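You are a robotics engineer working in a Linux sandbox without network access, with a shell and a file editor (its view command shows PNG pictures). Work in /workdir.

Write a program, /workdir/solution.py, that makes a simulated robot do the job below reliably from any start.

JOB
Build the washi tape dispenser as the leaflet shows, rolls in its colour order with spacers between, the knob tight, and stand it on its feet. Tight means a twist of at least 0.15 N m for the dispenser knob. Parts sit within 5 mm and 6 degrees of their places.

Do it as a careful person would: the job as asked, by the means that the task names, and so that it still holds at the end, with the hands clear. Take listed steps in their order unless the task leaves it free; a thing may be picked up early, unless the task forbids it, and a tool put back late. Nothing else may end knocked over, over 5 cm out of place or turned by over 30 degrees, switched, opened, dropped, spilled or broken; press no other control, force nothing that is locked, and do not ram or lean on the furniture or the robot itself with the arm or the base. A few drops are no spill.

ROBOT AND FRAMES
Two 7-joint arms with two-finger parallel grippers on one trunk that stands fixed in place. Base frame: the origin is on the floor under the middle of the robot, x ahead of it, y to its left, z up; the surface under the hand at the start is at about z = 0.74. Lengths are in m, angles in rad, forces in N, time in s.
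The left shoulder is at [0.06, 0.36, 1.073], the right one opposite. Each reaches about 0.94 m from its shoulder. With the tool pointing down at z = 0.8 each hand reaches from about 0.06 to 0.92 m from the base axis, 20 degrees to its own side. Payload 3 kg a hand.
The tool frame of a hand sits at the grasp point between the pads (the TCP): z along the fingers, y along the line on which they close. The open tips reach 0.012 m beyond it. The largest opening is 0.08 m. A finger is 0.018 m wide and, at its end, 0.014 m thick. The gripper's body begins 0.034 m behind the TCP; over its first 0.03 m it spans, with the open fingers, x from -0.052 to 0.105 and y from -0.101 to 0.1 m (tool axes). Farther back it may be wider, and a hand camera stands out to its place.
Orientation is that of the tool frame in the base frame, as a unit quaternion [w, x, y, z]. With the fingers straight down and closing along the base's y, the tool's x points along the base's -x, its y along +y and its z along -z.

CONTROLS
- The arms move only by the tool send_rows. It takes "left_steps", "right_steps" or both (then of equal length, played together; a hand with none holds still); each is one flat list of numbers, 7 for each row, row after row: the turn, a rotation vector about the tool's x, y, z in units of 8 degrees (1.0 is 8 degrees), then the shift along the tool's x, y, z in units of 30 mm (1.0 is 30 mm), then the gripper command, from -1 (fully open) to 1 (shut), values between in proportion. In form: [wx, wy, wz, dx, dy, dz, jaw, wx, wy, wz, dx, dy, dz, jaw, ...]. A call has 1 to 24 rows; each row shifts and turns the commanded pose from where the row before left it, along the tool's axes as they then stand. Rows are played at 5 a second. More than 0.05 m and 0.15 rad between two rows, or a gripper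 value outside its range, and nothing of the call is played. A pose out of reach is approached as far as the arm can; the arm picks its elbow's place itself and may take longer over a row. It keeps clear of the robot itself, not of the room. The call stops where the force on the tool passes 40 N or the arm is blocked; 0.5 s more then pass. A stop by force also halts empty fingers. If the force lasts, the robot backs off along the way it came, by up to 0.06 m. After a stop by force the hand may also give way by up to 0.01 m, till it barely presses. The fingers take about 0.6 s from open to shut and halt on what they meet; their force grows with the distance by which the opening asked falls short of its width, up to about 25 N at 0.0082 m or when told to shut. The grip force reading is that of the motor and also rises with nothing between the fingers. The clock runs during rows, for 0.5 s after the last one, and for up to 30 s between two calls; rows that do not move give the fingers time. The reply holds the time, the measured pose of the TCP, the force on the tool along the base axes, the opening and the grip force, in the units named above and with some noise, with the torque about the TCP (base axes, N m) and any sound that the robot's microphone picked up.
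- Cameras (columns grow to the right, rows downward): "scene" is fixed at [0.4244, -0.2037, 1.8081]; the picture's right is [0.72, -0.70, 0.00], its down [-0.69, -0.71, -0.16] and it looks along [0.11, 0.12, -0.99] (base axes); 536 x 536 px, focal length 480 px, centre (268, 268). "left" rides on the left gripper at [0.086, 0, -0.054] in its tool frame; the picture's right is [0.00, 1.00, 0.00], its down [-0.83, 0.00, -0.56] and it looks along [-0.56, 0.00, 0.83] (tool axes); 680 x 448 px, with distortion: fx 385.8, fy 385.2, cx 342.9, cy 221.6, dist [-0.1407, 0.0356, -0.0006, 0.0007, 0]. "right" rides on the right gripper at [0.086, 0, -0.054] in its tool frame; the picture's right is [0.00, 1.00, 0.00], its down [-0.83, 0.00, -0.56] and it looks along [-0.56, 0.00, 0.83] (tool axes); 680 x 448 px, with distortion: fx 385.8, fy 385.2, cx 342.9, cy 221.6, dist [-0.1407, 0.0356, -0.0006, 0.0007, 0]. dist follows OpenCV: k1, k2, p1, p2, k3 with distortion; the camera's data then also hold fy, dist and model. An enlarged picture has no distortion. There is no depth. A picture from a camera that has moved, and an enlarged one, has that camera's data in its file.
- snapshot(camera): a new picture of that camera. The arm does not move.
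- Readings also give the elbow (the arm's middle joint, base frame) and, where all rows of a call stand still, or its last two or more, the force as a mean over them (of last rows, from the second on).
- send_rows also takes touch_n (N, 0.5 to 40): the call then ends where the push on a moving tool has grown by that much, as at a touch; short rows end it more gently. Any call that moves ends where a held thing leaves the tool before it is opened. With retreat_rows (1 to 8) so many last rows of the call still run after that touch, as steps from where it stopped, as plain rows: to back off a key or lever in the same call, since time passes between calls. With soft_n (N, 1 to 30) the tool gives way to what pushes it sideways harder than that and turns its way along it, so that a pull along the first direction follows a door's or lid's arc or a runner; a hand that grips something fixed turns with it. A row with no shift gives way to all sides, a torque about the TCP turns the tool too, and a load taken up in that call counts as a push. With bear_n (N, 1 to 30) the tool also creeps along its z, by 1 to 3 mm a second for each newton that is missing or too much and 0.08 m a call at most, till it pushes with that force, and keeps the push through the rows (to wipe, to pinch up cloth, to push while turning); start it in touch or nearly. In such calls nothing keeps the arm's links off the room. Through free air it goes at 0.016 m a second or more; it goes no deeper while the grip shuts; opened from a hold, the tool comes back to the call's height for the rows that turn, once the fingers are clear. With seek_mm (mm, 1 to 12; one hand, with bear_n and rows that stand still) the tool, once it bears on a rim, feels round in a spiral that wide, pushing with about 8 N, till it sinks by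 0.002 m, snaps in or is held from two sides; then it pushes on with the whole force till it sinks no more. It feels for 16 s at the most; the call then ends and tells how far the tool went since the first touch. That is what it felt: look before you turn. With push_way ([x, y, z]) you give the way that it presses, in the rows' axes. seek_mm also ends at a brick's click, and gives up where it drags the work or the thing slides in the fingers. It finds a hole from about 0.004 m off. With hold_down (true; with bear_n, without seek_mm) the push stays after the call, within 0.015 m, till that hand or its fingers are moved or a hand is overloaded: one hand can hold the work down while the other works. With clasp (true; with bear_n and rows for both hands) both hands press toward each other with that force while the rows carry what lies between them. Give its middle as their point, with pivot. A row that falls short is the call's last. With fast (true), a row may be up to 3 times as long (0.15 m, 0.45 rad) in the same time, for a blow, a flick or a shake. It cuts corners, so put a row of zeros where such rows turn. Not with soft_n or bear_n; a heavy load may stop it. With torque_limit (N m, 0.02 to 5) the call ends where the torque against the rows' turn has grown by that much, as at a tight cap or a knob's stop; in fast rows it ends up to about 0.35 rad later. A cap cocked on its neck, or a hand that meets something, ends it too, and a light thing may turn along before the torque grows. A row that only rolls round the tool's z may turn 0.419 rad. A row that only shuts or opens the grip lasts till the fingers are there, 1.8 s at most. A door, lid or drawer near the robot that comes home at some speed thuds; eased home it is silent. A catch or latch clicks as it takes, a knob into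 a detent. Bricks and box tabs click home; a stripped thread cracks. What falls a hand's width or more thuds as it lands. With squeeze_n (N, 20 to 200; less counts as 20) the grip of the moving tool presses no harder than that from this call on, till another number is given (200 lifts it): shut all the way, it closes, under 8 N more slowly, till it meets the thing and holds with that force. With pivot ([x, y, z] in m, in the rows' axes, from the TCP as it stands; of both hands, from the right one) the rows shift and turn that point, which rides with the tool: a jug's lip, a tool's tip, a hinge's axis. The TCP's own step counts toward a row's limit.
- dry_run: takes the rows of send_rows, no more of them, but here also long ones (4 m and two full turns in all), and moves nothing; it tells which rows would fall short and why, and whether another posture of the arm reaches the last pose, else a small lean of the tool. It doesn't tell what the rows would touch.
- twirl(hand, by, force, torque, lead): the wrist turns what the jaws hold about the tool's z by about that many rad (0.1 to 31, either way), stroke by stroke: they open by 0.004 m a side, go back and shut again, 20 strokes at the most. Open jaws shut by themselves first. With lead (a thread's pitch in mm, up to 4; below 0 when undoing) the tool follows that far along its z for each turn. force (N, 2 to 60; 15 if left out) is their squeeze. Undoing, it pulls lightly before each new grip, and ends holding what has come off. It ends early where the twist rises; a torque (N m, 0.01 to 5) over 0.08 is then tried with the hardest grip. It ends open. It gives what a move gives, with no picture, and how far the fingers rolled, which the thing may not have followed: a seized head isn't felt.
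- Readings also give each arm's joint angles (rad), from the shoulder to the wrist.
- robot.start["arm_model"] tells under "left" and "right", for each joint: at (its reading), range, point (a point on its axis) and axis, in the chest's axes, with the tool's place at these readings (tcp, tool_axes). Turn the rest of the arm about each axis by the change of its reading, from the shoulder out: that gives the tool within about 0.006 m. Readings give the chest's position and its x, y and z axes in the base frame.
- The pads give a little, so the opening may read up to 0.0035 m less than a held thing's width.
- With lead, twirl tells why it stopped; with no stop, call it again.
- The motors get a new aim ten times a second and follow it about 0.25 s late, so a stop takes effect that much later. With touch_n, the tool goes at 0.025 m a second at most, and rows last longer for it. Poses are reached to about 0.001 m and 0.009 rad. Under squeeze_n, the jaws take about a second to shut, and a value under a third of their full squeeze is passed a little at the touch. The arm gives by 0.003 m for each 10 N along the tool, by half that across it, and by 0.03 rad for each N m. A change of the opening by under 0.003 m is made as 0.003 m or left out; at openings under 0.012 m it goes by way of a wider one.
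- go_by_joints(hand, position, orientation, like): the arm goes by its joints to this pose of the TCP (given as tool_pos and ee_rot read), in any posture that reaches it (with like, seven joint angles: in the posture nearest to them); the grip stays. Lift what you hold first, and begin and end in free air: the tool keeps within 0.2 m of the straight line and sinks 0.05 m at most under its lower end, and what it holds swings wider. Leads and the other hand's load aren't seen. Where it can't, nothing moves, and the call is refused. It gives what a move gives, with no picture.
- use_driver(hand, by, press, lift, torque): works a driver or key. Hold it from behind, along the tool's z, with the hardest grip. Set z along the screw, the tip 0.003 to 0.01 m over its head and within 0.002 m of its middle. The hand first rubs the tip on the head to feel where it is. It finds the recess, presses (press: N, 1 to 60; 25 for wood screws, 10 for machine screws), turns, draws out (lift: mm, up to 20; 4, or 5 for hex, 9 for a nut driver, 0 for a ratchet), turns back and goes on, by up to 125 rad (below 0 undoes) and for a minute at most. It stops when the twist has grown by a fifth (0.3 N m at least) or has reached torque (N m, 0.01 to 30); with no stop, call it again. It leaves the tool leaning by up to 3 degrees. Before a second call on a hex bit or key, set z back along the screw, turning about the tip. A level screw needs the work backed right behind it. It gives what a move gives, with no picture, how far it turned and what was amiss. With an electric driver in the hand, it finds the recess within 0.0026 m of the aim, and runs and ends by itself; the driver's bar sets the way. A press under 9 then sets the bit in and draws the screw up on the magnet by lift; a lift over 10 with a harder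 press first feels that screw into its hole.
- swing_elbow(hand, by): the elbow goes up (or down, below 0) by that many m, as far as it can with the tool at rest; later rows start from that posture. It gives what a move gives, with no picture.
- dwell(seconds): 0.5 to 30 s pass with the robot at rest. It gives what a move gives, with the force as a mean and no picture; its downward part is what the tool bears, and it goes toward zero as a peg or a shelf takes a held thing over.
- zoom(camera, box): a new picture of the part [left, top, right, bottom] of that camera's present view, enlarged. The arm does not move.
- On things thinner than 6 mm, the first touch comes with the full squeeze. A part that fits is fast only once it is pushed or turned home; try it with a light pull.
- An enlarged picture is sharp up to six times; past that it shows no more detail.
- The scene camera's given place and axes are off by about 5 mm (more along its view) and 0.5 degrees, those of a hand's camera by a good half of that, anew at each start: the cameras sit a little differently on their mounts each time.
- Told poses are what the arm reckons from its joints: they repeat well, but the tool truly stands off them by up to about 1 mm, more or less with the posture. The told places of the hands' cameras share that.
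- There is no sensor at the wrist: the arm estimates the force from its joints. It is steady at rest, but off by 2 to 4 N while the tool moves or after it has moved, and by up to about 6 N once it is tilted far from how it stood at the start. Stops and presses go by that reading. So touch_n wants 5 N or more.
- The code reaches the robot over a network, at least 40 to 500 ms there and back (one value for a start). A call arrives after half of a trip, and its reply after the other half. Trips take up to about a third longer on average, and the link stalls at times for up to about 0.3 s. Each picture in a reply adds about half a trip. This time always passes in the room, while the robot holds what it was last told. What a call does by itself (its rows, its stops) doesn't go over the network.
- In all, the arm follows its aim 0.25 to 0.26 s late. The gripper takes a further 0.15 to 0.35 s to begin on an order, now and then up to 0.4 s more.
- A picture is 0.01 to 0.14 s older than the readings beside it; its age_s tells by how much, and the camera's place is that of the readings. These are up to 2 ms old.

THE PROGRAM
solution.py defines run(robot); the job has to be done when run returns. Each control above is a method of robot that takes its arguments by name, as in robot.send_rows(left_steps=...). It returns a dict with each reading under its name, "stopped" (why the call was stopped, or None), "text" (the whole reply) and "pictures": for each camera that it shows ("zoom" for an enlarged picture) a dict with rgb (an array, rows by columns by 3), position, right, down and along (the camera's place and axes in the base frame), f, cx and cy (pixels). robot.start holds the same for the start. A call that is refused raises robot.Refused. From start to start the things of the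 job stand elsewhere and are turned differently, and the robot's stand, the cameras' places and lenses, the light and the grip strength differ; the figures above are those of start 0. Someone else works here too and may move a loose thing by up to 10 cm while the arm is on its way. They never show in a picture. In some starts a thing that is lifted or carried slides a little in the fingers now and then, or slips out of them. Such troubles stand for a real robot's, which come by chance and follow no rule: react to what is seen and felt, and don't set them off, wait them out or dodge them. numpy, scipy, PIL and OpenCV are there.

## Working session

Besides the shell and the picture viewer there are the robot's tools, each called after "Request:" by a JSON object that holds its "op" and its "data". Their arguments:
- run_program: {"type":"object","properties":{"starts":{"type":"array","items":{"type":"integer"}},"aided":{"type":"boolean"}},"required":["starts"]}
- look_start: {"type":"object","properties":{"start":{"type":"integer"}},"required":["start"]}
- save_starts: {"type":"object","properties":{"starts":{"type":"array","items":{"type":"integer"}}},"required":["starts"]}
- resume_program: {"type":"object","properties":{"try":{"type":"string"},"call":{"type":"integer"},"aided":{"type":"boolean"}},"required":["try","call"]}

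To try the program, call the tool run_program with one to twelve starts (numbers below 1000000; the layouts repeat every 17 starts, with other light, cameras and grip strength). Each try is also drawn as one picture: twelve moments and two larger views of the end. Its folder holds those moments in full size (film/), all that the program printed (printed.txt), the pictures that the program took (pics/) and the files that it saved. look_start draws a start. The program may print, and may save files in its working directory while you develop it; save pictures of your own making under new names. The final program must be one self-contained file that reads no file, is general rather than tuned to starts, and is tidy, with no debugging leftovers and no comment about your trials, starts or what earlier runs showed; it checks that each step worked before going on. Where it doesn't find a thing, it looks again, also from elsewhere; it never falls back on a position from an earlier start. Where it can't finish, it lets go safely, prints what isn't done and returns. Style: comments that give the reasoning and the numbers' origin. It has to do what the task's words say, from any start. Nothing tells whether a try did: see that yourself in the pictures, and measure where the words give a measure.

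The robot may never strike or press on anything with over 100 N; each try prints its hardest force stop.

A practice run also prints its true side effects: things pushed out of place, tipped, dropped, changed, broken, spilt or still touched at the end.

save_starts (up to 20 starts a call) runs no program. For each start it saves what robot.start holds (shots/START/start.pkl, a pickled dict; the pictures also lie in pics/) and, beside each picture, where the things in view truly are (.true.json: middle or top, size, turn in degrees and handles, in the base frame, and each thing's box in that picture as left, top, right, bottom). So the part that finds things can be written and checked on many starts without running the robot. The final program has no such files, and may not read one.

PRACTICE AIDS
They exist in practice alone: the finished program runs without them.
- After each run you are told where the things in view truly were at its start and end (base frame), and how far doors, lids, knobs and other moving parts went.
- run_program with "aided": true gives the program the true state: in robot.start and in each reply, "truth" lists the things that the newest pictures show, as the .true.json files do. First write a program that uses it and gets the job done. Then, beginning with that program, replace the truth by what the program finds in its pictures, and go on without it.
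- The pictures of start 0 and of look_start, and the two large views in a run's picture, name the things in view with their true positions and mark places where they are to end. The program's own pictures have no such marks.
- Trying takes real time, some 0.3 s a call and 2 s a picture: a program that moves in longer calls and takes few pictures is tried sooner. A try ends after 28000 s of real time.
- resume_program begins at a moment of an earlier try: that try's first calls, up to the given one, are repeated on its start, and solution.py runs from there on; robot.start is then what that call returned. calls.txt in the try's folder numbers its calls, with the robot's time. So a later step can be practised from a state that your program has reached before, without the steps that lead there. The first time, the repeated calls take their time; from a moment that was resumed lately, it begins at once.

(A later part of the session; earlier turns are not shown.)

```bash
cd /workdir && cat src/c_vision.py
```

```text
# ------------------------------------------------------------------------------------ vision

class View:
    """One picture, with the poses of tool and camera and the bodies that stand in its way."""

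    def __init__(self, picture, tool, mount, gains, blockers):
        self.picture, self.tool, self.blockers = picture, tool, list(blockers)
        self.camera = tool @ mount
        self.eye = self.camera[:3, 3]
        image = cv2.GaussianBlur((picture["rgb"] * gains).astype(np.float32), (0, 0), 0.8)
        self.extent = np.array(image.shape[1::-1])
        self.hsv = cv2.cvtColor(image, cv2.COLOR_RGB2HSV)
        # Shadows change brightness alone, so for edges it counts less than colour.
        self.image = image - 0.6 * image.mean(2, keepdims=True)
        self.maps = {}

    def pixels(self, points):
        return project(self.picture, self.camera, points)

    def pixel_size(self, point):
        return np.linalg.norm(point - self.eye) / self.picture["f"]

    def inside(self, pixels):
        return ((pixels > 2) & (pixels < self.extent - 3)).all(-1)

    def shows(self, points):
        return self.inside(self.pixels(points)) & ~hidden(points, self.eye, self.blockers, MM)

    def read(self, values, pixels):
        """A map's values at these pixels, zero outside the picture."""
        column, row = np.moveaxis(np.clip(pixels + 0.5, 0, self.extent - 1).astype(int), -1, 0)
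        return values[row, column] * self.inside(pixels)

    def colour(self, name):
        if name not in self.maps:
            hue, width, least, most = COLOURS[name]
            h, s, v = np.moveaxis(self.hsv, -1, 0)
            self.maps[name] = ((abs((h - hue + 180) % 360 - 180) <= width) & (s >= least)
                               & (s <= most) & (v > (90 if name == "white" else 20)))
        return self.maps[name]

    def orientation(self, blur):
        """Edge directions as complex numbers of twice the angle, near 1 in size on any clear
        edge, so that neither the light nor the background's colour decides a match."""
        if blur not in self.maps:
            slope = slopes(self.image, blur)
            self.maps[blur] = (slope ** 2).sum(-1) / ((abs(slope) ** 2).sum(-1) + 150)
        return self.maps[blur]

    def border(self, colour, blur):
        """The direction in which a colour ends, as complex numbers."""
        if (colour, blur) not in self.maps:
            self.maps[colour, blur] = -slopes(self.colour(colour).astype(np.float32), blur)
        return self.maps[colour, blur]

    def outline(self, shape, pose):
        """The shape's edge points that are in sight, their outward normals in the picture as
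        complex numbers, and the share of the whole outline that they make up."""
        points, *vectors = shape.edges(pose, self.eye)
        keep = self.shows(points)
        points = points[keep]
        along, outward = ((self.pixels(points + 0.1 * MM * vector[keep]) - self.pixels(points))
                          @ [1, 1j] for vector in vectors)
        normals = 1j * along / (abs(along) + 1e-12)
        normals *= np.where((outward * normals.conj()).real < 0, -1, 1)
        return points, normals, keep.sum() / max(len(keep), 1)

    def colour_share(self, shape, pose, shifts=np.zeros((1, 1, 3))):
        hits = [self.read(self.colour(colour), self.pixels(points[self.shows(points)] + shifts))
                for colour, points in shape.paint(pose, self.eye)]
        hits = np.hstack(hits) if hits else np.zeros((len(shifts), 0))
        return hits.mean(1) if hits.shape[1] > 3 else np.ones(len(shifts))

    def scores(self, shape, pose, shifts, step):
        """How well edges and colour match for each shift of the pose, at a grain of step m."""
        points, normals, seen = self.outline(shape, pose)
        if seen < 0.25:
            return np.zeros(len(shifts))
        blur = max(1, round(0.45 * step / self.pixel_size(points.mean(0))))
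        pixels = self.pixels(points + shifts[:, None])
        match = self.read(self.orientation(blur), pixels) * normals.conj() ** 2
        if shape.colour:
            match += self.read(self.border(shape.colour, blur), pixels) * normals.conj()
        return (match.real.mean(1) * min(1, seen + 0.3)
                + 0.4 * self.colour_share(shape, pose, shifts[:, None]))

    def nearest_edges(self, points, normals, window):
        """Offsets (pixels) along the normals to the strongest edges, and which ones are clear."""
        steps = np.arange(-window - 1, window + 1.01, 0.5)
        profile = 0
        for aside in (-1.5j, 0, 1.5j):
            line = (self.pixels(points) @ [1, 1j])[:, None] + (steps + aside) * normals[:, None]
            profile = profile + cv2.remap(self.image, np.float32(line.real), np.float32(line.imag),
                                          cv2.INTER_CUBIC) / 3
        slope = np.linalg.norm(profile[:, 2:] - profile[:, :-2], axis=2)
        best = slope[:, 1:-1].argmax(1) + 1
        before, peak, after = (slope[np.arange(len(best)), best + k] for k in (-1, 0, 1))
        between = 0.5 * (before - after) / np.minimum(before - 2 * peak + after, -1e-6)
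        clear = (peak > 2) & (peak >= before) & (peak >= after)
        return steps[best + 1] + 0.5 * np.clip(between, -1, 1), clear

    def quality(self, shape, pose):
        """Share of the visible outline that lies on edges; zero unless the colour is right."""
        points, normals, seen = self.outline(shape, pose)
        if seen < 0.35 or len(points) < 12 or self.colour_share(shape, pose)[0] < 0.6:
            return 0.0
        tolerance = max(1.2, 0.5 * MM / self.pixel_size(points.mean(0)))
        offsets, clear = self.nearest_edges(points, normals, tolerance + 1)
        found = self.read(self.orientation(1), self.pixels(points))
        aligned = (found * normals.conj() ** 2).real > 0.7 * abs(found)
        matched = clear & aligned & (abs(offsets) < tolerance)
        self.dbg = points, matched, shape.stands_out(pose, points, self.eye)
        return np.mean(matched[shape.stands_out(pose, points, self.eye)])


def slopes(image, blur):
    """Gradients as complex numbers, scaled so that a step reads as its height."""
    image = cv2.GaussianBlur(image, (0, 0), blur)
    return (cv2.Sobel(image, -1, 1, 0) + 1j * cv2.Sobel(image, -1, 0, 1)) * (2.5 * blur / 8)


def project(lens, camera, points):
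    local = (np.asarray(points) - camera[:3, 3]) @ camera[:3, :3]
    depth = np.maximum(local[..., 2], 1e-3)
    # The distortion formula folds back far outside the picture.
    x, y = np.clip(local[..., 0] / depth, -1.5, 1.5), np.clip(local[..., 1] / depth, -1.5, 1.5)
    if "dist" in lens:
        k1, k2, p1, p2, k3 = lens["dist"]
        r2 = x * x + y * y
        radial = 1 + r2 * (k1 + r2 * (k2 + r2 * k3))
        x, y = (x * radial + 2 * p1 * x * y + p2 * (r2 + 2 * x * x),
                y * radial + 2 * p2 * x * y + p1 * (r2 + 2 * y * y))
    return np.stack([lens["f"] * x + lens["cx"], lens.get("fy", lens["f"]) * y + lens["cy"]], -1)


def lattice(reach, step):
    """All points of a grid with this step, out to reach on each axis."""
    axes = [np.linspace(-r, r, 2 * int(np.ceil(r / step)) + 1) for r in reach]
    return np.array(list(itertools.product(*axes)))


def search(view, shape, pose, basis, reach, step):
    """The best pose on a grid of shifts and turns about the basis frame."""
    shifts = lattice(reach[:3], step) @ basis[:3, :3].T
    best, best_score = pose, -np.inf
    for turn in lattice(reach[3:], 1.3 * step / shape.size):
        trial = turned(pose, basis[:3, 3], basis[:3, :3] @ turn)
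        # The small cost of a turn settles ties in favour of the expected pose.
        scores = view.scores(shape, trial, shifts, step) - 0.002 * np.linalg.norm(turn)
        if scores.max() > best_score:
            best, best_score = frame(shifts[scores.argmax()]) @ trial, scores.max()
    return best


def refine(views, shape, pose, basis, spread):
    """Least squares on sub-pixel edges. spread tells for each shift and turn about the basis
    frame how far it may plausibly be from the given pose; zero holds it."""
    free = np.flatnonzero(spread)

    def moved(units):
        six = np.zeros(6)
        six[free] = units * np.asarray(spread)[free]
        return basis @ nudge(six) @ inverse(basis)

    units = np.zeros(len(free))
    for window in (1.2 * MM, 0.8 * MM, 0.55 * MM):
        rates, gaps = [], []
        for view in views:
            points, normals, _ = view.outline(shape, moved(units) @ pose)
            if len(points) < 12:
                continue
            size = view.pixel_size(points.mean(0))
            offsets, clear = view.nearest_edges(points, normals, max(2.0, window / size))
            resting = apply(inverse(moved(units)), points)
            flow = [view.pixels(apply(moved(units + 0.01 * e), resting)) - view.pixels(points)
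                    for e in np.eye(len(free))]
            rates.append((np.array(flow) @ [1, 1j] * normals.conj()).real.T[clear] * size / 0.01)
            gaps.append(offsets[clear] * size)
        if not gaps:
            break
        rates, gaps, change = np.vstack(rates), np.concatenate(gaps), np.zeros(len(free))
        # Errors of neighbouring points go together: an outline is worth about 20 independent
        # points, each good to 0.15 mm.
        worth = 20 * len(views) / max(len(gaps), 20) / (0.15 * MM) ** 2
        for _ in range(6):
            weights = worth / (1 + ((gaps - rates @ change) / (0.3 * window)) ** 2)
            change = np.linalg.solve(rates.T * weights @ rates + np.eye(len(free)),
                                     rates.T * weights @ gaps - units)
        units += change
    return moved(units) @ pose


def locate(view, shape, pose, reach, spread, basis=None):
    """Fits a shape near a pose, coarse to fine. Returns the pose and the quality of the fit.

    reach and spread refer to the basis frame, by default the base axes at the shape's middle.
    """
    basis = frame(apply(pose, shape.middle)) if basis is None else basis
    reach = np.array(reach, float)
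    finest = max(MM, 1.5 * view.pixel_size(apply(pose, shape.middle)))
    for step in (3 * finest, finest):
        before = apply(inverse(pose), basis[:3, 3])
        pose = search(view, shape, pose, basis, reach, step)
        basis = frame(apply(pose, before), basis[:3, :3])
        reach = np.minimum(reach, np.repeat([step, 1.3 * step / shape.size], 3))
    pose = refine([view], shape, pose, basis, spread)
    return pose, view.quality(shape, pose)


def locate_resting(view, shape, pose, reach=10 * MM, turn=8 * DEG, rise=0.4 * MM):
    """Fits a thing that stands level, at about the given height."""
    turns = not (shape.round and abs(pose[2, 2]) > 0.9)
    return locate(view, shape, pose, [reach, reach, 0, 0, 0, turn * turns],
                  [5 * MM, 5 * MM, rise, 0, 0, 5 * DEG * turns])


GOOD_FIT = 0.5  # a wrong place leaves well under half of an outline on edges


def find(view, shape, pose, radius, count=4):
    """All good fits of a resting thing within a radius of the pose, turned any way, best first."""
    step, cell = 3 * MM, 45 * MM
    middle = apply(pose, shape.middle)
    shifts = lattice([radius, radius, 0], step)
    shifts = shifts[view.inside(view.pixels(middle + shifts))]
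    scores = np.zeros(len(shifts))
    if shape.core is not None:
        core = apply(pose, shape.core) if abs(pose[2, 2]) > 0.9 else middle[None]
        scores = view.read(view.colour(shape.colour), view.pixels(core + shifts[:, None])).mean(1)
        shifts, scores = shifts[scores > 0.6], scores[scores > 0.6]
    if abs(pose[2, 2]) > 0.9 and shape.rough:
        # Round solids look the same however they are turned, but not from wherever they are seen.
        rounds = Shape(shape.rough)
        cells = np.round(shifts / cell) * cell
        for centre in np.unique(cells, axis=0):
            here = (cells == centre).all(1)
            scores[here] = view.scores(rounds, frame(centre) @ pose, shifts[here] - centre, step)
    fits = []
    for _ in range(count):
        if not len(scores):
            break
        best = shifts[scores.argmax()]
        fit, quality = locate_resting(view, shape, frame(best) @ pose, 12 * MM, np.pi, MM)
        if quality > GOOD_FIT and all(span(fit[:3, 3], other[:3, 3]) > 0.02 for other, _ in fits):
            fits.append((fit, quality))
        others = np.linalg.norm(shifts - best, axis=1) > 20 * MM
        shifts, scores = shifts[others], scores[others]
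    return sorted(fits, key=lambda fit: -fit[1])


def find_tray(view, middle):
    """Fits a tray's rim, given the middle of the parts that lie on it."""
    pose = upright([middle[0], middle[1], TABLE])
    pose = search(view, TRAY, pose, pose, [0.07, 0.07, 0, 0, 0, 45 * DEG], 7 * MM)
    pose = search(view, TRAY, pose, pose, [9 * MM, 9 * MM, 0, 0, 0, 3 * DEG], 3 * MM)
    return pose, view.scores(TRAY, pose, np.zeros((1, 3)), 3 * MM)[0] - 0.4
```

```bash
cd /workdir && cat src/d_arm.py src/z_dev.py
```

```text
# -------------------------------------------------------------------------------------- arms

ROW_TURN, ROW_SHIFT, FULL_OPENING = 8 * DEG, 0.03, 0.08  # units of send_rows
FINGERTIP = 12 * MM  # beyond the grasp point
CLEAR = TABLE + 0.19  # grasp point in transit: a held roll passes 40 mm over the axle's stud
TOUCH = 10.0  # N; the force estimate is off by up to 6 N


def picture_axes(picture):
    return np.array([picture["right"], picture["down"], picture["along"]]).T


class Arm:
    """One arm with its gripper and camera. tool is the measured pose, aim the commanded one."""

    def __init__(self, robot, side):
        self.robot, self.side = robot, side
        self.outward = 1 if side == "left" else -1
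        model = robot.start["arm_model"][side]
        self.shoulder = np.add(robot.start["chest position"], model["point"][0])
        self.wrist_range = model["range"][6]
        self.rise = 0.0  # added to told heights, so that the table lies at TABLE
        self.note(robot.start)
        self.aim, self.gap = self.tool.copy(), FULL_OPENING
        self.lens = robot.start["pictures"][side]
        self.told_mount = inverse(self.tool) @ frame(self.lens["position"], picture_axes(self.lens))
        self.mount = self.told_mount
        # The near-white tablecloth fills the brighter part of the picture above the fingers.
        pixels = self.lens["rgb"][:300].reshape(-1, 3).astype(float)
        brightness = pixels.sum(1)
        self.gains = 200 / np.median(pixels[brightness >= np.percentile(brightness, 70)], axis=0)
        self.part, self.held = None, None  # what the fingers hold, and its pose in the tool frame

    def note(self, reply):
        w, x, y, z = reply[self.side + "_ee_rot"]
        self.tool = frame(reply[self.side + "_tool_pos"] + UP * self.rise,
                          Rotation.from_quat([x, y, z, w]).as_matrix())
        self.opening = reply[self.side + "_opening"]
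        self.push = reply[self.side + "_ft_force"][2]
        self.wrist = reply[self.side + "_joint angles"][6]

    # Reach

    def azimuth(self, point):
        return bearing(point - self.shoulder)

    def spare_reach(self, tool):
        """By how much the wrist stays within the stretched arm (lengths from arm_model)."""
        flange = tool[:3, 3] - 0.207 * tool[:3, 2] - self.shoulder
        along = flange @ tool[:3, 2]
        return 0.719 - np.hypot(along, np.linalg.norm(flange - along * tool[:3, 2]) - 0.088)

    def twist(self, tool):
        """Heading against the line from the shoulder, in the wrist's range of -209 to 119 deg
        (mirrored on the right) if it can be had."""
        twist = wrap(heading_of(tool) - self.azimuth(tool[:3, 3])) * self.outward
        return wrap(twist + 45 * DEG) - 45 * DEG

    def can_take(self, tool):
        return self.spare_reach(tool) > 4 * MM and -195 * DEG < self.twist(tool) < 116 * DEG

    def leaning(self, point, heading):
        """The tool pointing down at a point, leaning outward no more than the reach demands."""
        outward = level(self.azimuth(point))
        for lean in np.arange(0, 26) * DEG:
            tool = frame(point, rotation_by(np.cross(outward, UP) * lean) @ pointing_down(heading))
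            if self.spare_reach(tool) > 14 * MM:
                break
        return tool

    def looking_at(self, point, distance, heading, roll=0.0):
        """The tool pose that puts a point in the middle of the picture."""
        axes = pointing_down(heading, roll=roll)
        return frame(point - axes @ apply(self.mount, [0, 0, distance]), axes)

    # Motion

    def rows(self, start, goal, step, turn=0.13):
        vector = rotation_vector(start[:3, :3].T @ goal[:3, :3])
        shift = goal[:3, 3] - start[:3, 3]
        count = int(np.ceil(max(np.linalg.norm(shift) / step, np.linalg.norm(vector) / turn, 1)))
        return [np.r_[shift @ start[:3, :3] @ rotation_by(vector * i / count), vector] / count
                for i in range(count)]

    def play(self, rows, **options):
        """Plays rows of shifts (m) and turns (rad). Returns why they stopped, or None."""
        jaw = 1 - 2 * self.gap / FULL_OPENING
        for first in range(0, len(rows), 24):
            batch = rows[first:first + 24]
            steps = [float(value) for row in batch
                     for value in (*row[3:] / ROW_TURN, *row[:3] / ROW_SHIFT, jaw)]
            reply = self.robot.send_rows(**{self.side + "_steps": steps}, **options)
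            self.note(reply)
            if reply["stopped"]:
                self.aim = self.tool.copy()
                return reply["stopped"]
            for row in batch:
                self.aim = self.aim @ nudge(row)
        return None

    def move(self, *poses, step=0.035, **options):
        """Goes through the poses in straight lines. Returns whether nothing stopped it."""
        rows = []
        for start, goal in zip((self.aim, *poses), poses):
            # The arm lags by a row, so it would cut a corner without a pause.
            rows += [np.zeros(6)] * bool(rows) + self.rows(start, goal, step)
        return self.play(rows, **options) is None

    def travel(self, goal, height=CLEAR):
        """Up to a clear height, across and down to the goal."""
        start, end = (raised(pose, max(0, height - pose[2, 3])) for pose in (self.aim, goal))
        way = [start] if self.aim[2, 3] < height - 5 * MM else []
        if abs(self.twist(end) - self.twist(start)) > 150 * DEG:
            # The short way round might lead through the wrist's stop.
            middle = (start[:3, 3] + end[:3, 3]) / 2
            twist = (self.twist(end) + self.twist(start)) / 2 * self.outward
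            way.append(self.leaning(middle, self.azimuth(middle) + twist))
        return self.move(*way, end, *([goal] if goal[2, 3] < height else []))

    def feel(self, goal, step=4 * MM):
        """Moves slowly and stops at a touch. Returns whether the goal was reached."""
        return self.move(goal, step=step, touch_n=TOUCH)

    def correct(self, goal, point):
        """Takes out the arm's lag of up to 1 mm at a point (base frame) that rides with the tool."""
        for _ in range(3):
            error = goal @ inverse(self.tool)
            if span(apply(error, point), point) < 0.35 * MM:
                break
            self.move(frame(apply(error, point) - point) @ self.aim)

    def open(self, gap):
        self.gap, self.part = min(gap, FULL_OPENING), None
        self.play([np.zeros(6)])

    def close(self, width, force=20):
        """Shuts the fingers. Returns whether they met something of about this width."""
        self.gap = 0.0
        self.play([np.zeros(6)], squeeze_n=force)
        return self.grips(width)

    def grips(self, width):
        return -4 * MM < self.opening - width < 2.5 * MM  # the pads give by up to 3.5 mm

    # Camera

    def fingers(self):
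        """Both fingers as bodies in the tool frame: blocks that widen toward the hand."""
        half = self.opening / 2 / MM
        finger = Solid([(half, -34), (half + 60, -34), (half + 15, 12), (half, 12)], -12, 12)
        return [(finger, frame(rotation=np.array([[0, 0, side], [side, 0, 0], [0, 1, 0]])))
                for side in (1, -1)]

    def view(self, picture):
        # The camera's told axes have more digits than the tool's quaternion.
        tool = frame(self.tool[:3, 3], picture_axes(picture) @ self.told_mount[:3, :3].T)
        blockers = [(solid, tool @ pose) for solid, pose in self.fingers()]
        return View(picture, tool, self.mount, self.gains, blockers)

    def look(self, points=None, margin=15 * MM):
        """A picture, enlarged on the given points if that gains detail."""
        if points is not None:
            camera = self.tool @ self.mount
            pixels = project(self.lens, camera, points)
            extent = np.array(self.lens["rgb"].shape[1::-1])
            border = margin * self.lens["f"] / np.linalg.norm(points.mean(0) - camera[:3, 3])
            low, high = np.clip([pixels.min(0) - border, pixels.max(0) + border], 0, extent)
            size = max(*(high - low) / extent, 0.25) * extent
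            if size[0] < 0.9 * extent[0]:
                corner = np.clip((low + high - size) / 2, 0, extent - size)
                box = [int(value) for value in (*corner, *corner + size)]
                return self.view(self.robot.zoom(camera=self.side, box=box)["pictures"]["zoom"])
        return self.view(self.robot.snapshot(camera=self.side)["pictures"][self.side])

    def calibrate(self, sightings, middles):
        """Finds the camera's true mount and the table's height from rings seen from several
        sides. Each sighting holds a ring's index, the tool's pose and the ring's middle in the
        camera's frame. middles are the rings' rough places, at their known heights."""
        def residuals(values):
            mount = self.told_mount @ nudge(values[:6] * MM)
            shifts = np.column_stack([values[7:].reshape(-1, 2), np.full(len(middles), values[6])])
            errors = []
            for index, tool, seen in sightings:
                expected = apply(inverse(tool @ mount), middles[index] + shifts[index] * MM)
                # Only the direction of a sighting is exact, to about 0.2 mm.
                errors += list((expected - seen * expected[2] / seen[2])[:2] / (0.2 * MM))
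            # The mount is off by about 3 mm and 5 mrad, the table by little.
            return np.r_[errors, values[:7] / [3, 3, 3, 5, 5, 5, 3]]

        values = np.zeros(7 + 2 * len(middles))
        for loss in ("soft_l1", "cauchy"):
            values = least_squares(residuals, values, loss=loss, f_scale=2.0).x
        self.mount = self.told_mount @ nudge(values[:6] * MM)
        self.rise -= values[6] * MM
        self.tool, self.aim = (raised(pose, -values[6] * MM) for pose in (self.tool, self.aim))
        return np.median(abs(residuals(values)[:-7])) * 0.2 * MM




# ======== development hooks (not part of the final program)
import pickle as _pickle, sys as _sys, time as _time
np.set_printoptions(precision=4, suppress=True, linewidth=200)
class _Recorder:
    """Logs every call; the first calls may come from an earlier log."""
    def __init__(self, robot, replay=None, upto=0):
        self._robot, self._old, self._upto, self.n = robot, replay, upto, 0
        self._file = open("rec.pkl", "wb") if robot is not None else None
        self.Refused = robot.Refused if robot is not None else KeyError
        self.start = self._unpack(replay[0][2]) if replay else robot.start
        self._save("start", {}, self.start); self.truth = {}; self._note(self.start); self.clock = 0
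    def _unpack(self, r):
        r = dict(r); r["pictures"] = {k: dict(p, rgb=cv2.imdecode(p["rgb"], 1)) for k, p in r.get("pictures", {}).items()}; return r
    def _save(self, name, kw, r):
        if self._file:
            r = dict(r); r["pictures"] = {k: dict(p, rgb=cv2.imencode(".png", p["rgb"])[1]) for k, p in (r.get("pictures") or {}).items()}
            _pickle.dump((name, kw, r), self._file); self._file.flush()
    def _note(self, r):
        if r.get("truth"): self.truth = r["truth"]
        self.clock = r.get("clock", getattr(self, "clock", 0))
    def __getattr__(self, name):
        def call(**kw):
            self.n += 1
            if self._old and self.n <= self._upto:
                if self.n >= len(self._old) or self._old[self.n][0] != name and {name, self._old[self.n][0]} != {"zoom", "snapshot"}:
                    raise SystemExit(f"replay ends or diverges at {self.n}: {name}")
                r = self._unpack(self._old[self.n][2])
                if r["pictures"]:
                    p = list(r["pictures"].values())[0]; r["pictures"] = {"zoom" if name == "zoom" else kw["camera"]: p}
            else:
                r = getattr(self._robot, name)(**kw)
            self._save(name, kw, r); self._note(r)
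            extra = [l for l in r["text"].split("\n") if not l.startswith(("left_", "right_", "chest", "clock", "stops so far"))]
            if name == "send_rows" and extra: print("   !", self.n, extra)
            return r
        return call
def _load(path):
    out = []
    with open(path, "rb") as f:
        while True:
            try: out.append(_pickle.load(f))
            except EOFError: return out
_R = [None]; _FITS = []
def _true(point):
    t = min(_R[0].truth, key=lambda t: np.linalg.norm(np.array(t["centre"]) - point), default=None)
    return "" if t is None else f"true {t['name']} d={((point - t['centre']) * 1e3).round(1)} yaw {t['yaw']} tilt {t['tilt']}"
def _wrap(cls, name, after):
    f = getattr(cls, name)
    def g(self, *a, **k):
        r = f(self, *a, **k); print(f"[{_R[0].n} t={_R[0].clock:.0f}] {name}", after(self, r, *a)); return r
    setattr(cls, name, g)
def _pp(T): return f"{(T[:3, 3] * 1e3).round(1)} yaw {np.degrees(bearing(T[:3, 0])):.1f} tilt {np.degrees(tilt_of(T)):.1f}"
_wrap(Arm, "calibrate", lambda s, r, a, b: f"{s.side} n={len(a)} res {r*1e3:.3f} rise {s.rise*1e3:.2f} mount {(s.mount[:3,3]*1e3).round(2)} {(rotation_vector(s.told_mount[:3,:3].T@s.mount[:3,:3])*1e3).round(1)}")
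_wrap(Arm, "close", lambda s, r, *a: f"{s.side} {r} {s.opening} F {s.push}")
_wrap(Arm, "correct", lambda s, r, g, p: f"err {((apply(s.tool @ inverse(g), p) - p) * 1e3).round(2)}")
_wrap(Job, "survey", lambda s, r: f"site {s.site} front {s.front():.3f} trays {[_pp(t) for t in s.trays.values()]} missing {[p.name for p in s.parts if p.pose is None]}")
_wrap(Job, "plan_grasp", lambda s, r, a, p: f"{p.name} {_pp(p.pose)} heading {np.degrees(r[0]):.0f} {r[1:]}")
_wrap(Job, "see_axle", lambda s, r, *a: f"{r} {_pp(s.axle)} {_true(apply(s.axle, [-.0125, -.002, .068]))}")
_wrap(Job, "measure_held", lambda s, r, a, *v: f"{(apply(a.held, a.part.grip) * 1e3).round(1)} axis {np.degrees(a.held[:2, 2]).round(1)} {_true(apply(r.tool @ a.held, a.part.shape.middle))}")
_wrap(Job, "close_up", lambda s, r, *a: _pp(r))
_wrap(Job, "lower", lambda s, r, a, *x: f"left {r*1e3:.1f} F {a.push}")
_wrap(Job, "is_seated", lambda s, r, a, p: f"{p.name} {r} ======")
_wrap(Job, "stroke", lambda s, r, a, *x: f"{x[1:]} {r} q7 {a.wrist}")
_wrap(Job, "is_standing", lambda s, r, *x: f"{r}")
_locate = locate
def locate(view, shape, pose, *a, **k):
    fit, q = _locate(view, shape, pose, *a, **k)
    caller = _sys._getframe(1); caller = caller.f_back if caller.f_code.co_name == "locate_resting" else caller
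    if _R[0]._robot is None: _FITS.append((_R[0].n, caller.f_code.co_name, view, shape, fit, list(view.blockers)))
    if caller.f_code.co_name not in ("find", "calibrate"):
        print(f"      fit {caller.f_code.co_name} q={q:.2f} c={view.colour_share(shape, fit)[0]:.2f} moved {((apply(fit, shape.middle) - apply(pose, shape.middle)) * 1e3).round(1)}")
    return fit, q
_run = run
REPLAY = None
def run(robot):
    _R[0] = _Recorder(robot, *((_load(f"/workdir/runs/{REPLAY[0]}/rec.pkl"), REPLAY[1]) if REPLAY else ()))
    _run(_R[0])
```

```bash
cd /workdir && cat src/e_job.py
```

```text
# --------------------------------------------------------------------------------------- job

class Retry(Exception):
    """One attempt at a step has come to nothing; things have to be looked at anew."""


class Part:
    """A loose part. seat (in the axle's frame), grip and width are in mm."""

    def __init__(self, name, shape, seat, grip, width, tray, perch):
        self.name, self.shape, self.seat = name, shape, frame(np.array(seat) * MM)
        self.grip, self.width = np.array(grip) * MM, width * MM
        self.tray, self.perch = tray, perch  # whose tray it starts on, how high over the table
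        self.pose = None  # where it was last seen lying
        self.lost_at = None

    @property
    def is_ring(self):
        return self.shape not in (RAIL, SIDE, KNOB)

    @property
    def resting_shape(self):
        return RAIL_IN_BLOCK if self.shape is RAIL else self.shape


def leaflet_steps():
    """The parts in the order in which they go on. Grip points keep the fingertips 1.5 to 3.5 mm
    above a part's underside, except on the thin spacers, which lie on pedestals."""
    parts = []
    for index, colour in enumerate(COLOUR_ORDER):
        if index:
            parts.append(Part(f"spacer {index}", SPACER, (0, 0, 6 + 18 * index), (0, 0, 7.5), 49.5,
                              "right", PEDESTAL))
        parts.append(Part(f"{colour} roll", ROLLS[colour], (0, 0, 9 + 18 * index), (0, 0, 15.5),
                          43.4, "left", TRAY_FLOOR))
    return parts + [Part("rail", RAIL, (*RAIL_HOLE, 1), (0, 0, 108), 13, "left", 8 * MM),
                    Part("side", SIDE, (0, 0, 116), (-9, -2, 13.5), 56, "right", PEDESTAL),
                    Part("knob", KNOB, (0, 0, 131), (0, 0, 15), 30, "left", TRAY_FLOOR)]


def box_distance(points, low, high):
    return np.linalg.norm(np.maximum(np.maximum(low - points, points - high), 0), axis=1).min()


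def clearances(tool, gap, obstacles):
    """Least distances from the obstacle points to the open fingers and to the gripper's body."""
    points = apply(inverse(tool), obstacles) / MM
    points[:, 1] = abs(points[:, 1])
    half = gap / 2 / MM
    fingers = min(box_distance(points, [-11, half, -6], [11, half + 15, 12]),
                  box_distance(points, [-13, half, -34], [13, half + 35, -6]))
    return fingers * MM, box_distance(points, [-52, 0, -250], [105, 101, -34]) * MM


class Job:
    def __init__(self, robot):
        self.left, self.right = Arm(robot, "left"), Arm(robot, "right")
        self.arms = (self.left, self.right)
        self.parts, self.fitted = leaflet_steps(), []
        self.trays = {}  # pose of each arm's tray
        self.stands = []  # pedestals and the rail's block: tray, shape, pose on the tray
        self.site = (self.left.tool[:3, 3] + self.right.tool[:3, 3]) / 2  # where to build
        self.axle = None  # the axle's pose as last seen
        self.knob_drop = 0.0  # how far the knob has been screwed down
        self.todo = ["set the axle between the trays", *(f"fit the {p.name}" for p in self.parts),
                     "tighten the knob", "stand the dispenser on its feet"]

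    def build(self):
        self.survey()
        steps = [self.place_axle, *(lambda part=part: self.fit(part) for part in self.parts),
                 self.tighten, self.stand]
        for step in steps:
            for attempts_left in reversed(range(8)):
                try:
                    step()
                    break
                except Retry as trouble:
                    print(f"{self.todo[0]}: {trouble}")
                    self.let_go()
                    if not attempts_left:
                        raise Failure(str(trouble)) from trouble
            del self.todo[0]

    # Sharing the table between the arms

    def park(self, arm):
        """Raises the arm over the outer half of its tray, out of the other one's way."""
        if (arm.tool[1, 3] - self.site[1]) * arm.outward < 0.33 or arm.tool[2, 3] < CLEAR - 0.01:
            place = np.array([self.site[0] - 0.03, self.site[1] + 0.35 * arm.outward, CLEAR + 0.02])
            arm.travel(arm.leaning(place, arm.azimuth(place)))

    def use(self, arm):
        self.park(self.right if arm is self.left else self.left)
        return arm

    def arm_for(self, point):
        """The arm on whose side of the site a point lies, unless only the other reaches it."""
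        return self.use(min(self.arms, key=lambda arm: 0.1 * (self.site - point)[1] * arm.outward
                            + max(span(point, arm.shoulder), 0.76)))

    # What lies where

    def ground(self, point):
        """Height of the table or the tray's floor under a point."""
        inside = any(abs(apply(inverse(tray), point)[:2]).max() < TRAY_HALF
                     for tray in self.trays.values())
        return TABLE + TRAY_FLOOR * inside

    def loose(self, but=None):
        return [part for part in self.parts
                if part is not but and part not in self.fitted and part.pose is not None]

    def obstacles(self, but):
        things = [(part.shape, part.pose) for part in self.loose(but)]
        things += [(shape, self.trays[tray] @ pose) for tray, shape, pose in self.stands]
        things += [(TRAY_RIM, tray) for tray in self.trays.values()]
        if self.axle is not None:
            things += [(AXLE, self.axle)] + [(p.shape, self.axle @ p.seat) for p in self.fitted]
        return np.vstack([apply(pose, shape.cloud) for shape, pose in things])

    def seated(self, but=None):
        """The bodies of the fitted parts, in the axle's frame."""
        return [body for part in self.fitted if part is not but for body in part.shape.at(part.seat)]

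    def dispenser(self):
        """The axle's shape with what is on it. Rings have 0.9 mm of play, so they only serve to
        find it roughly; the side, once on, hides the base and stands in for it."""
        if not self.fitted:
            return AXLE
        rings = [Solid(solid.limits[0] / MM, pose[2, 3] / MM, (pose[2, 3] + solid.high) / MM,
                       solid.colour) for part in self.fitted if part.is_ring
                 for solid, pose in part.shape.at(part.seat)]
        side = next((part for part in self.fitted if part.shape is SIDE), None)
        solids = AXLE.solids + [SEATED_SIDE] * bool(side)
        return Shape(solids, self.seated(but=side), rough=rings)

    def survey(self):
        """Finds both trays with their parts, and calibrates each camera on the rings there."""
        middles = [self.find_rings(arm) for arm in self.arms]
        self.site = np.mean(middles, axis=0)
        for arm, middle in zip(self.arms, middles):
            self.use(arm)
            self.survey_tray(arm, middle)
        self.site = self.choose_site()

    def own_parts(self, arm):
        return [part for part in self.parts if part.tray == arm.side]

    def spot_parts(self, view, parts, centre, radius):
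        """Notes the poses of those parts that the view shows on their perches."""
        for shape in dict.fromkeys(part.resting_shape for part in parts):
            alike = [part for part in parts if part.resting_shape is shape]
            guess = upright([centre[0], centre[1], TABLE + alike[0].perch])
            fits = [pose for pose, _ in find(view, shape, guess, radius, 3 + len(alike))]
            # Of like parts the one nearest to the site is taken first.
            for part, pose in zip(alike, sorted(fits[:len(alike)],
                                                key=lambda pose: span(pose[:3, 3], self.site))):
                part.pose = pose

    def find_rings(self, arm):
        """The middle of the rings on an arm's tray, from the start picture or from further ones."""
        rings = [part for part in self.own_parts(arm) if part.is_ring]
        view = arm.view(arm.lens)
        for x, y in ((0.68, 0.3), (0.55, 0.3), (0.8, 0.3), (0.68, 0.5), (0.68, 0.1), (None, None)):
            self.spot_parts(view, rings, apply(view.camera, [0, 0, 0.4]), 0.4)
            found = [ring.pose[:3, 3] for ring in rings if ring.pose is not None]
            if len(found) >= 2:
                return np.mean(found, axis=0)
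            if x is None:
                raise Failure(f"the {arm.side} tray was not found")
            self.use(arm).travel(arm.looking_at(np.array([x, y * arm.outward, TABLE]), 0.45, 0))
            view = arm.look()

    def survey_tray(self, arm, middle):
        parts = self.own_parts(arm)
        for distance in (0.4, 0.46, 0.34):
            # Aimed beyond the rings, the view takes in the tray's far row as well.
            arm.travel(arm.looking_at(middle + [0.05, 0, 0], distance, 0))
            view = arm.look()
            for part in parts:
                part.pose = None
            self.spot_parts(view, parts, middle, 0.2)
            found = [part for part in parts if part.pose is not None]
            if len(found) < 3:
                continue
            middle = np.mean([part.pose[:3, 3] for part in found], axis=0)
            tray, quality = find_tray(view, middle)
            if quality > 0.3:
                self.trays[arm.side] = tray
                if len(found) == len(parts):
                    break
        if arm.side not in self.trays:
            raise Failure(f"the {arm.side} tray was not found")
        self.calibrate(arm, [part for part in found if part.is_ring], view)
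        for part in found:
            if part.shape in STANDS:
                place = upright([*part.pose[:2, 3], TABLE])
                self.stands.append((arm.side, STANDS[part.shape],
                                    inverse(self.trays[arm.side]) @ place))

    def calibrate(self, arm, rings, view):
        """Turning the hand shows the camera's offset across the tool, rolling it the offset along
        the tool, and a near view tells its offset from its angle."""
        middles = np.array([apply(ring.pose, ring.shape.middle) for ring in rings])
        centre = middles.mean(0)
        azimuth = arm.azimuth(centre)
        poses = [arm.looking_at(centre, 0.3, azimuth + turn * DEG, roll * DEG)
                 for turn, roll in ((80, 0), (15, 22), (-15, -22), (-80, 0))]
        # The near view is taken over the nearest rings, well away from the upright rail.
        nearest = middles[middles[:, 0] < middles[:, 0].min() + 0.05].mean(0)
        poses.append(arm.looking_at(nearest + [0.025, 0, 0], 0.18, 0))
        sightings = []
        for pose in poses + [None]:
            for index, ring in enumerate(rings):
                fit, quality = locate_resting(view, ring.shape, ring.pose, 14 * MM, rise=3 * MM)
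                if quality > GOOD_FIT and view.outline(ring.shape, fit)[2] > 0.95:
                    seen = apply(inverse(view.camera) @ fit, ring.shape.middle)
                    sightings.append((index, view.tool, seen))
            if pose is not None:
                arm.travel(pose)
                view = arm.look()
        if len(sightings) < 10 or arm.calibrate(sightings, middles) > 0.6 * MM:
            raise Failure(f"the {arm.side} camera could not be calibrated")

    def tray_distance(self, points):
        return np.min([np.linalg.norm(np.maximum(abs(apply(inverse(tray), points)[..., :2])
                                                 - TRAY_HALF, 0), axis=-1)
                       for tray in self.trays.values()], axis=0)

    def front(self):
        """How near to the robot the table surely comes: the trays stand on it."""
        corners = lattice([TRAY_HALF, TRAY_HALF, 0], TRAY_HALF)
        return np.mean([apply(tray, corners)[:, 0].min() for tray in self.trays.values()])

    def choose_site(self):
        """A place between the trays that both hands reach upright, well back from the edge."""
        middle = np.mean([tray[:3, 3] for tray in self.trays.values()], axis=0)
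        places = middle + lattice([0.1, 0.06, 0], 5 * MM)
        reach = np.max([np.linalg.norm((places - arm.shoulder)[:, :2], axis=1)
                        for arm in self.arms], axis=0)
        depth = places[:, 0] - self.front()
        # The base plate reaches 65 mm from the axle.
        cost = (np.maximum(reach, 0.72) + 0.2 * abs(depth - 0.14)
                + 0.2 * abs(places[:, 1] - middle[1])
                + 5 * np.maximum(0.075 - depth, 0) + 5 * np.maximum(0.085 - self.tray_distance(places), 0))
        return places[cost.argmin()]

    # Looking again

    def lookouts(self, around):
        """Yields views from above: of a place, of its surroundings, then of the whole table."""
        near = around + np.array([(0, 0, 0), (-0.12, 0, 0), (0.12, 0, 0), (0, 0.2, 0), (0, -0.2, 0)])
        wide = self.site + [0.03, 0, 0] + lattice([0.15, 0.5, 0], 0.25)
        for spot in [*near, *sorted(wide, key=lambda spot: span(spot, around))]:
            spot = np.array([spot[0], spot[1], TABLE])
            arm = self.arm_for(spot)
            pose = arm.looking_at(spot, 0.34, arm.azimuth(spot))
            if arm.can_take(pose) and arm.travel(pose):
                yield arm.look(), spot

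    def spot(self, view, part, centre, radius):
        """The part's pose in a view, on its perch or on the ground, or None."""
        taken = [other.pose[:3, 3] for other in self.loose(but=part) if other.shape is part.shape]
        taken += [] if self.axle is None else [self.axle[:3, 3]]
        fits = []
        for height in {part.perch, TRAY_FLOOR / 2}:
            guess = upright([centre[0], centre[1], TABLE + height])
            fits += [fit for fit in find(view, part.resting_shape, guess, radius, 4 + len(taken))
                     if all(span(fit[0][:3, 3], place) > 0.03 for place in taken)]
        return max(fits, key=lambda fit: fit[1])[0] if fits else None

    def hunt(self, part):
        around = self.trays[part.tray][:3, 3] if part.lost_at is None else part.lost_at
        for view, spot in self.lookouts(around):
            part.pose = self.spot(view, part, spot, 0.22)
            if part.pose is not None:
                return
        raise Failure(f"the {part.name} was not found")

    def lose(self, part, place, why):
        part.pose, part.lost_at = None, place.copy()
        raise Retry(why)

    def see_axle(self, view, reach=8 * MM):
        """Measures the axle in a view, also if it has been moved. Returns whether it was seen."""
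        shape = self.dispenser()
        pose, quality = locate_resting(view, shape, self.axle, reach, 25 * DEG)
        if quality < GOOD_FIT:
            return False
        self.axle = upright([*pose[:2, 3], TABLE], bearing(pose[:3, 0]))
        return True

    def hunt_axle(self):
        shape = self.dispenser()
        for view, spot in self.lookouts(self.site if self.axle is None else self.axle[:3, 3]):
            fits = find(view, shape, upright(spot), 0.2)
            if fits:
                self.axle = upright([*fits[0][0][:2, 3], TABLE], bearing(fits[0][0][:3, 0]))
                return
        raise Failure("the axle was not found standing")
< truncated lines 301-429 >
...bearing(self.axle[:3, 0]))
        height, width = self.axle_grip()
        grasp = arm.leaning(place + UP * height, heading)
        arm.gap = width + 0.02
        arm.move(raised(grasp, AXLE_HEIGHT + 0.03 - height))
        if not arm.feel(grasp, 5 * MM) or not arm.close(width):
            raise Retry("the fingers missed the axle")
        # Carried just clear of the cloth and the trays' rims, it stays upright should it slip.
        way = np.linspace(place, self.site, 8)
        lift = 16 * MM if self.tray_distance(way).min() < 0.068 else 3 * MM
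        poses = [frame((self.site - place) * share) @ turned(grasp, place, UP * turn * share)
                 for share in np.linspace(0, 1, 2 + int(abs(turn) / (100 * DEG)))]
        carried = arm.move(*(raised(pose, lift) for pose in poses), step=0.015)
        if carried:
            arm.feel(poses[-1])
        self.axle = arm.tool @ inverse(grasp) @ self.axle
        self.axle = upright([*self.axle[:2, 3], TABLE], bearing(self.axle[:3, 0]))
        arm.open(width + 0.02)
        self.inspect_axle(arm, arm.azimuth(self.axle[:3, 3]))
        if not self.well_placed(tolerance):
            raise Retry("the axle is not yet in its place")

    def axle_grip(self):
        """Height and width of the best hold on the axle as far as it is built."""
        shapes = [part.shape for part in self.fitted]
        if KNOB in shapes:
            return 142.5 * MM + 6 * MM - self.knob_drop, 30 * MM
        if SIDE in shapes:
            return 139 * MM, 6 * MM  # the stud
        if len(shapes) > 8:
            return 129.5 * MM, 12 * MM  # the neck
        return 109 * MM, 28.6 * MM  # the column, with the stud 7 mm short of the palm

    # Fitting a part

    def fit(self, part):
        if part.lost_at is not None and span(part.lost_at, self.axle[:3, 3]) < 0.08:
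            # A part lost over the axle may have fallen into place.
            if self.is_seated(self.arm_for(self.axle[:3, 3]), part):
                return
        if part.shape is not KNOB:
            self.place_axle()
        arm = self.fetch(part)
        if part.is_ring:
            self.thread(arm)
        else:
            {RAIL: self.insert_rail, SIDE: self.lay_side, KNOB: self.start_knob}[part.shape](arm)
        arm.open(part.width + 0.014)
        if not self.is_seated(arm, part):
            self.lose(part, self.axle[:3, 3], "the part is not in its seat")

    def is_seated(self, arm, part):
        """Looks whether the part sits in its place, and if so counts it as fitted."""
        heading = bearing(self.axle[:3, 0]) if not part.is_ring else arm.azimuth(self.axle[:3, 3])
        arm.travel(arm.leaning(self.axle[:3, 3] + UP * 0.195 - 0.02 * level(heading), heading))
        view = arm.look(apply(self.axle, AXLE.cloud))
        covers = [(solid, inverse(part.seat) @ pose)
                  for solid, pose in AXLE.at(np.eye(4)) + self.seated()]
        seat = self.axle @ part.seat
        tilt = 2 * DEG * (part.shape is RAIL)
        pose, quality = locate(view, part.shape.behind(covers), seat,
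                               [2 * MM, 2 * MM, 4 * MM, tilt, tilt, 2 * DEG * (part.shape is SIDE)],
                               [MM, MM, 2 * MM, DEG, DEG, DEG * (part.shape is SIDE)])
        error = apply(pose, part.shape.middle) - apply(seat, part.shape.middle)
        if quality < GOOD_FIT or np.linalg.norm(error) > 3.5 * MM:
            return False
        self.fitted.append(part)
        return True

    def tool_for(self, arm, seat, heading):
        """The tool pose that holds the part at this pose; round parts may be turned any way."""
        if arm.part.shape.round:
            axes = pointing_down(heading)
            axis = axes @ arm.held[:3, 2]
            axes = rotation_by(turn_onto(axis * np.sign(axis[2]), UP)) @ axes
            middle = arm.part.shape.middle
            return frame(apply(seat, middle) - axes @ apply(arm.held, middle), axes)
        return seat @ inverse(arm.held)

    def present(self, arm, heading, height, advance=0.0):
        """Carries the part to a height over its seat and a little beyond it, so that the camera
        sees past it, and measures the axle from there. Returns the view."""
        for _ in range(3):
            over = frame(UP * height + advance * level(heading)) @ self.axle @ arm.part.seat
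            goal = self.tool_for(arm, over, heading)
            if not arm.can_take(goal):
                raise Retry("the axle is out of reach")
            arm.travel(goal, self.carrying_height(arm))
            self.check_held(arm)
            before = self.axle
            view = self.measure_held(arm, arm.look())
            view.blockers += arm.part.shape.at(view.tool @ arm.held)
            if self.see_axle(view):
                return view
            fits = find(view, self.dispenser(), before, 0.12)
            if not fits:
                break
            self.axle = upright([*fits[0][0][:2, 3], TABLE], bearing(fits[0][0][:3, 0]))
        self.let_go()
        self.hunt_axle()
        raise Retry("the axle has moved")

    def close_up(self, arm, shape, pose, points, spread, basis=None):
        """A finer measure of a seat from an enlarged picture of these points of it."""
        view = arm.look(apply(pose, points), 8 * MM)
        view.blockers += arm.part.shape.at(view.tool @ arm.held)
        return refine([view], shape, pose, pose if basis is None else basis, spread)

    def line_up(self, arm, seat, heading, height):
        """Holds the part at a height straight over the seat, as measured in the fingers there."""
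        over = raised(seat, height)
        for _ in range(3):
            goal = self.tool_for(arm, over, heading)
            arm.move(goal, step=0.02)
            self.measure_held(arm)
            needed = self.tool_for(arm, over, heading)
            if np.linalg.norm(apply(needed @ inverse(goal), over[:3, 3]) - over[:3, 3]) < 3 * MM:
                break
        arm.move(needed)
        arm.correct(needed, over[:3, 3])

    def lower(self, arm, depth, step=2 * MM):
        """Lowers the part until it touches. Returns how much of the depth is left."""
        bottom = arm.tool[2, 3] - depth
        arm.feel(raised(arm.aim, -depth), step)
        self.check_held(arm)
        return arm.tool[2, 3] - bottom

    def thread(self, arm):
        """Passes a ring over the axle as far as the palm allows; it slides the rest of the way."""
        part, heading = arm.part, arm.azimuth(self.axle[:3, 3])
        top = AXLE_HEIGHT - part.seat[2, 3]
        self.present(arm, heading, top + 0.035, 0.01)
        seat = self.axle @ part.seat
        # The stud may come within 5 mm of the palm, which begins 34 mm behind the grasp point.
        stud_depth = (arm.held[2, 3] + 29 * MM) / abs(arm.held[2, 2])
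        above_shoulder, release = 119 * MM - part.seat[2, 3], max(top - stud_depth, MM)
        goal = self.tool_for(arm, raised(seat, above_shoulder), heading)
        arm.move(raised(goal, 0.025), goal, step=0.02)
        if self.lower(arm, above_shoulder - release, 4 * MM) > above_shoulder - release - 8 * MM:
            raise Retry("the ring caught on the axle's shoulder")

    def insert_rail(self, arm):
        part = arm.part
        heading = bearing(-self.axle[:3, :3] @ part.seat[:3, 3])  # rolls behind, not in the way
        self.present(arm, heading, 0.03)
        base = Shape([BASE], self.seated() + [(COLUMN, np.eye(4))])
        self.axle = self.close_up(arm, base, self.axle, base.cloud, [MM, MM, 0.3 * MM, 0, 0, DEG])
        self.line_up(arm, self.axle @ part.seat, heading, 11 * MM)
        if self.lower(arm, 11 * MM) > 3 * MM:
            raise Retry("the rail missed its hole")

    def lay_side(self, arm):
        part, rail = arm.part, self.fitted[-1]
        heading = heading_of(self.axle @ part.seat @ inverse(arm.held))
        self.present(arm, heading, 0.12, 0.03)
        top = Shape(AXLE_TOP, self.seated())
        neck = self.close_up(arm, top, self.axle, top.cloud, [MM, MM, 0.3 * MM, 0, 0, 0])
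        foot = self.axle @ rail.seat
        view = arm.look(apply(foot, RAIL.cloud[RAIL.cloud[:, 2] > 0.07]))
        pose, quality = locate(view, RAIL, foot, [0, 0, 0, 2 * DEG, 2 * DEG, 0],
                               [0.7 * MM, 0.7 * MM, 0.3 * MM, DEG, DEG, 0], foot)
        if quality < GOOD_FIT:
            raise Retry("the rail cannot be made out")
        # Both holes share what the rail's top and the neck are off their nominal distance.
        ends = np.array([neck[:3, 3], apply(pose, [0, 0, 0.119])])
        yaw = bearing(ends[1] - ends[0]) - bearing(rail.seat[:3, 3])
        seat = upright([*ends.mean(0)[:2], TABLE], yaw) @ frame(-rail.seat[:3, 3] * [0.5, 0.5, 0])
        self.line_up(arm, seat @ part.seat, heading, 22 * MM)
        if self.lower(arm, 22 * MM) > 3 * MM:
            raise Retry("the side caught on the neck or the rail")

    def start_knob(self, arm):
        """Sets the knob on the stud, where its thread takes hold 4.5 mm down."""
        part, heading = arm.part, arm.azimuth(self.axle[:3, 3])
        self.present(arm, heading, 0.04, 0.03)
        top = Shape(AXLE_TOP[2:], self.seated())
        stud = self.close_up(arm, top, self.axle, top.cloud, [MM, MM, 0.3 * MM, 0, 0, 0])
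        self.line_up(arm, stud @ part.seat, heading, 7 * MM)
        if self.lower(arm, 8 * MM, 1.5 * MM) > 4 * MM:
            raise Retry("the knob missed the stud")

    # Tightening

    def tighten(self):
        """Screws the knob down in strokes. Pressed on the cloth, the dispenser holds about
        0.015 N m for each newton and then turns along, which keeps the thread from stripping."""
        arm = self.use(self.left)
        self.inspect_axle(arm, bearing(self.axle[:3, 0]))
        centre = self.axle[:3, 3] + UP * 142.5 * MM  # tips 5.5 mm over the side plate
        arm.gap = 0.042
        arm.move(raised(arm.leaning(centre, heading_of(arm.aim)), 0.025))
        if not arm.feel(arm.leaning(centre, heading_of(arm.aim)), 5 * MM):
            raise Retry("the fingers met something on the way down")
        # The thread takes six turns of 1 mm; a stroke is three quarters of a turn.
        for _ in range(14):
            if self.stroke(arm, centre, 14, 0.41, 13, 0.22) and self.stroke(arm, centre, 24, 0.05, 10, 0.3):
                # The reading is noisy, so a last turn without a limit takes up all that 24 N hold.
                self.stroke(arm, centre, 24, 0.05, 6, None)
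                self.knob_drop = 6 * MM
                self.fitted[-1].seat = raised(self.fitted[-1].seat, -self.knob_drop)
                return
        raise Retry("the knob does not come tight")

    def stroke(self, arm, centre, press, turn, count, torque):
        """Grips the knob, presses (N) and turns it by up to count rows. Returns whether the twist
        rose by the torque (N m)."""
        low, high = arm.wrist_range[0] + 0.15, arm.wrist_range[1] - 0.15
        back = int(np.ceil(min(turn * count - (arm.wrist - low), high - arm.wrist - 0.41) / 0.41))
        arm.play(arm.rows(arm.aim, arm.leaning(centre, heading_of(arm.aim)), 0.02)
                 + [np.r_[0, 0, 0, 0, 0, -0.41]] * back)
        if not arm.close(30 * MM, 200):
            raise Retry("the fingers missed the knob")
        count = min(count, int((arm.wrist - low) / turn))
        depth = press * 0.45 * MM  # arm and pads together give by 4.5 mm for 10 N
        arm.move(raised(arm.aim, -depth), step=4 * MM)
        stop = arm.play([np.r_[0, 0, 0, 0, 0, turn]] * count,
                        **({"torque_limit": torque} if torque else {}))
        if not stop:
            arm.move(raised(arm.aim, depth))
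        arm.open(0.042)
        return "torque" in (stop or "")

    # Standing it up

    def stand(self):
        """Tips the dispenser over its base plate's foot edge, holding it by the knob.

        The hand leans by 52 deg at first and by 38 deg the other way at the end, which keeps
        the palm off the table. Swivelling by 55 deg on the way keeps both ends within reach.
        """
        arm = self.use(self.left)
        self.axle_turned(arm)
        self.place_axle(12 * DEG)
        self.inspect_axle(arm, bearing(self.axle[:3, 0]))
        heading = bearing(-self.axle[:3, 1])
        grasp = frame(self.axle[:3, 3] + UP * 143.5 * MM, pointing_down(heading, 52 * DEG))
        arm.gap = 0.05
        arm.travel(grasp @ frame([0, 0, -0.04]), CLEAR + 0.02)
        if not arm.feel(grasp, 5 * MM) or not arm.close(30 * MM, 200):
            raise Retry("the fingers missed the knob")
        held = inverse(grasp) @ self.axle
        end = np.array([max(self.site[0], self.front() + 0.09), self.middle_of_gap(), TABLE])
        swivel = wrap(arm.azimuth(end) - 120 * DEG - heading)
        poses = [self.tipped(share, swivel, end) for share in np.linspace(0, 1, 25)]
        rows = [row for start, goal in zip(poses, poses[1:])
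                for row in arm.rows(start @ inverse(held), goal @ inverse(held), 0.02)]
        arm.play(rows)
        arm.open(0.05)
        arm.move(arm.aim @ frame([0, 0, -0.05]))
        arm.move(raised(arm.aim, CLEAR - arm.aim[2, 3]))
        if not self.is_standing(poses[-1]):
            self.hunt_axle()
            raise Retry("the dispenser has dropped back on its base plate")

    def middle_of_gap(self):
        places = self.site + lattice([0, 0.06, 0], 5 * MM)
        return places[self.tray_distance(places).argmax(), 1]

    def axle_turned(self, arm):
        arm.travel(arm.leaning(self.axle[:3, 3] + UP * 0.2, bearing(self.axle[:3, 0])))
        fits = find(arm.look(), self.dispenser(), self.axle, 0.02, 1)
        if not fits:
            return self.hunt_axle()
        self.axle = upright([*fits[0][0][:2, 3], TABLE], bearing(fits[0][0][:3, 0]))

    def tipped(self, share, swivel, end):
        """The axle's pose part of the way over. The foot edge stays on the table and glides back
        once the weight has passed over it, so that the dispenser ends centred on the end point."""
        foot = apply(self.axle, [0, -FOOT, 0])
        pose = turned(self.axle, foot, self.axle[:3, 0] * share * np.pi / 2)
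        pose = turned(pose, foot, UP * swivel * share)
        last_foot = end - 0.065 * level(bearing(-self.axle[:3, 1]) + swivel)
        return frame((last_foot - foot) * share ** 2) @ pose

    def is_standing(self, pose):
        shape = self.dispenser()
        for view, _ in itertools.islice(self.lookouts(apply(pose, UP * 0.07)), 3):
            _, quality = locate_resting(view, Shape(shape.solids, shape.covers, (0, 0, 70)), pose,
                                        0.03, 20 * DEG)
            if quality > GOOD_FIT:
                return True
        return False


def run(robot):
    job = Job(robot)
    try:
        job.build()
    except (Failure, robot.Refused) as trouble:
        print(f"Stopped: {trouble}. Not done: {'; '.join(job.todo)}.")
        job.let_go()
    for arm in job.arms:
        job.park(arm)
```

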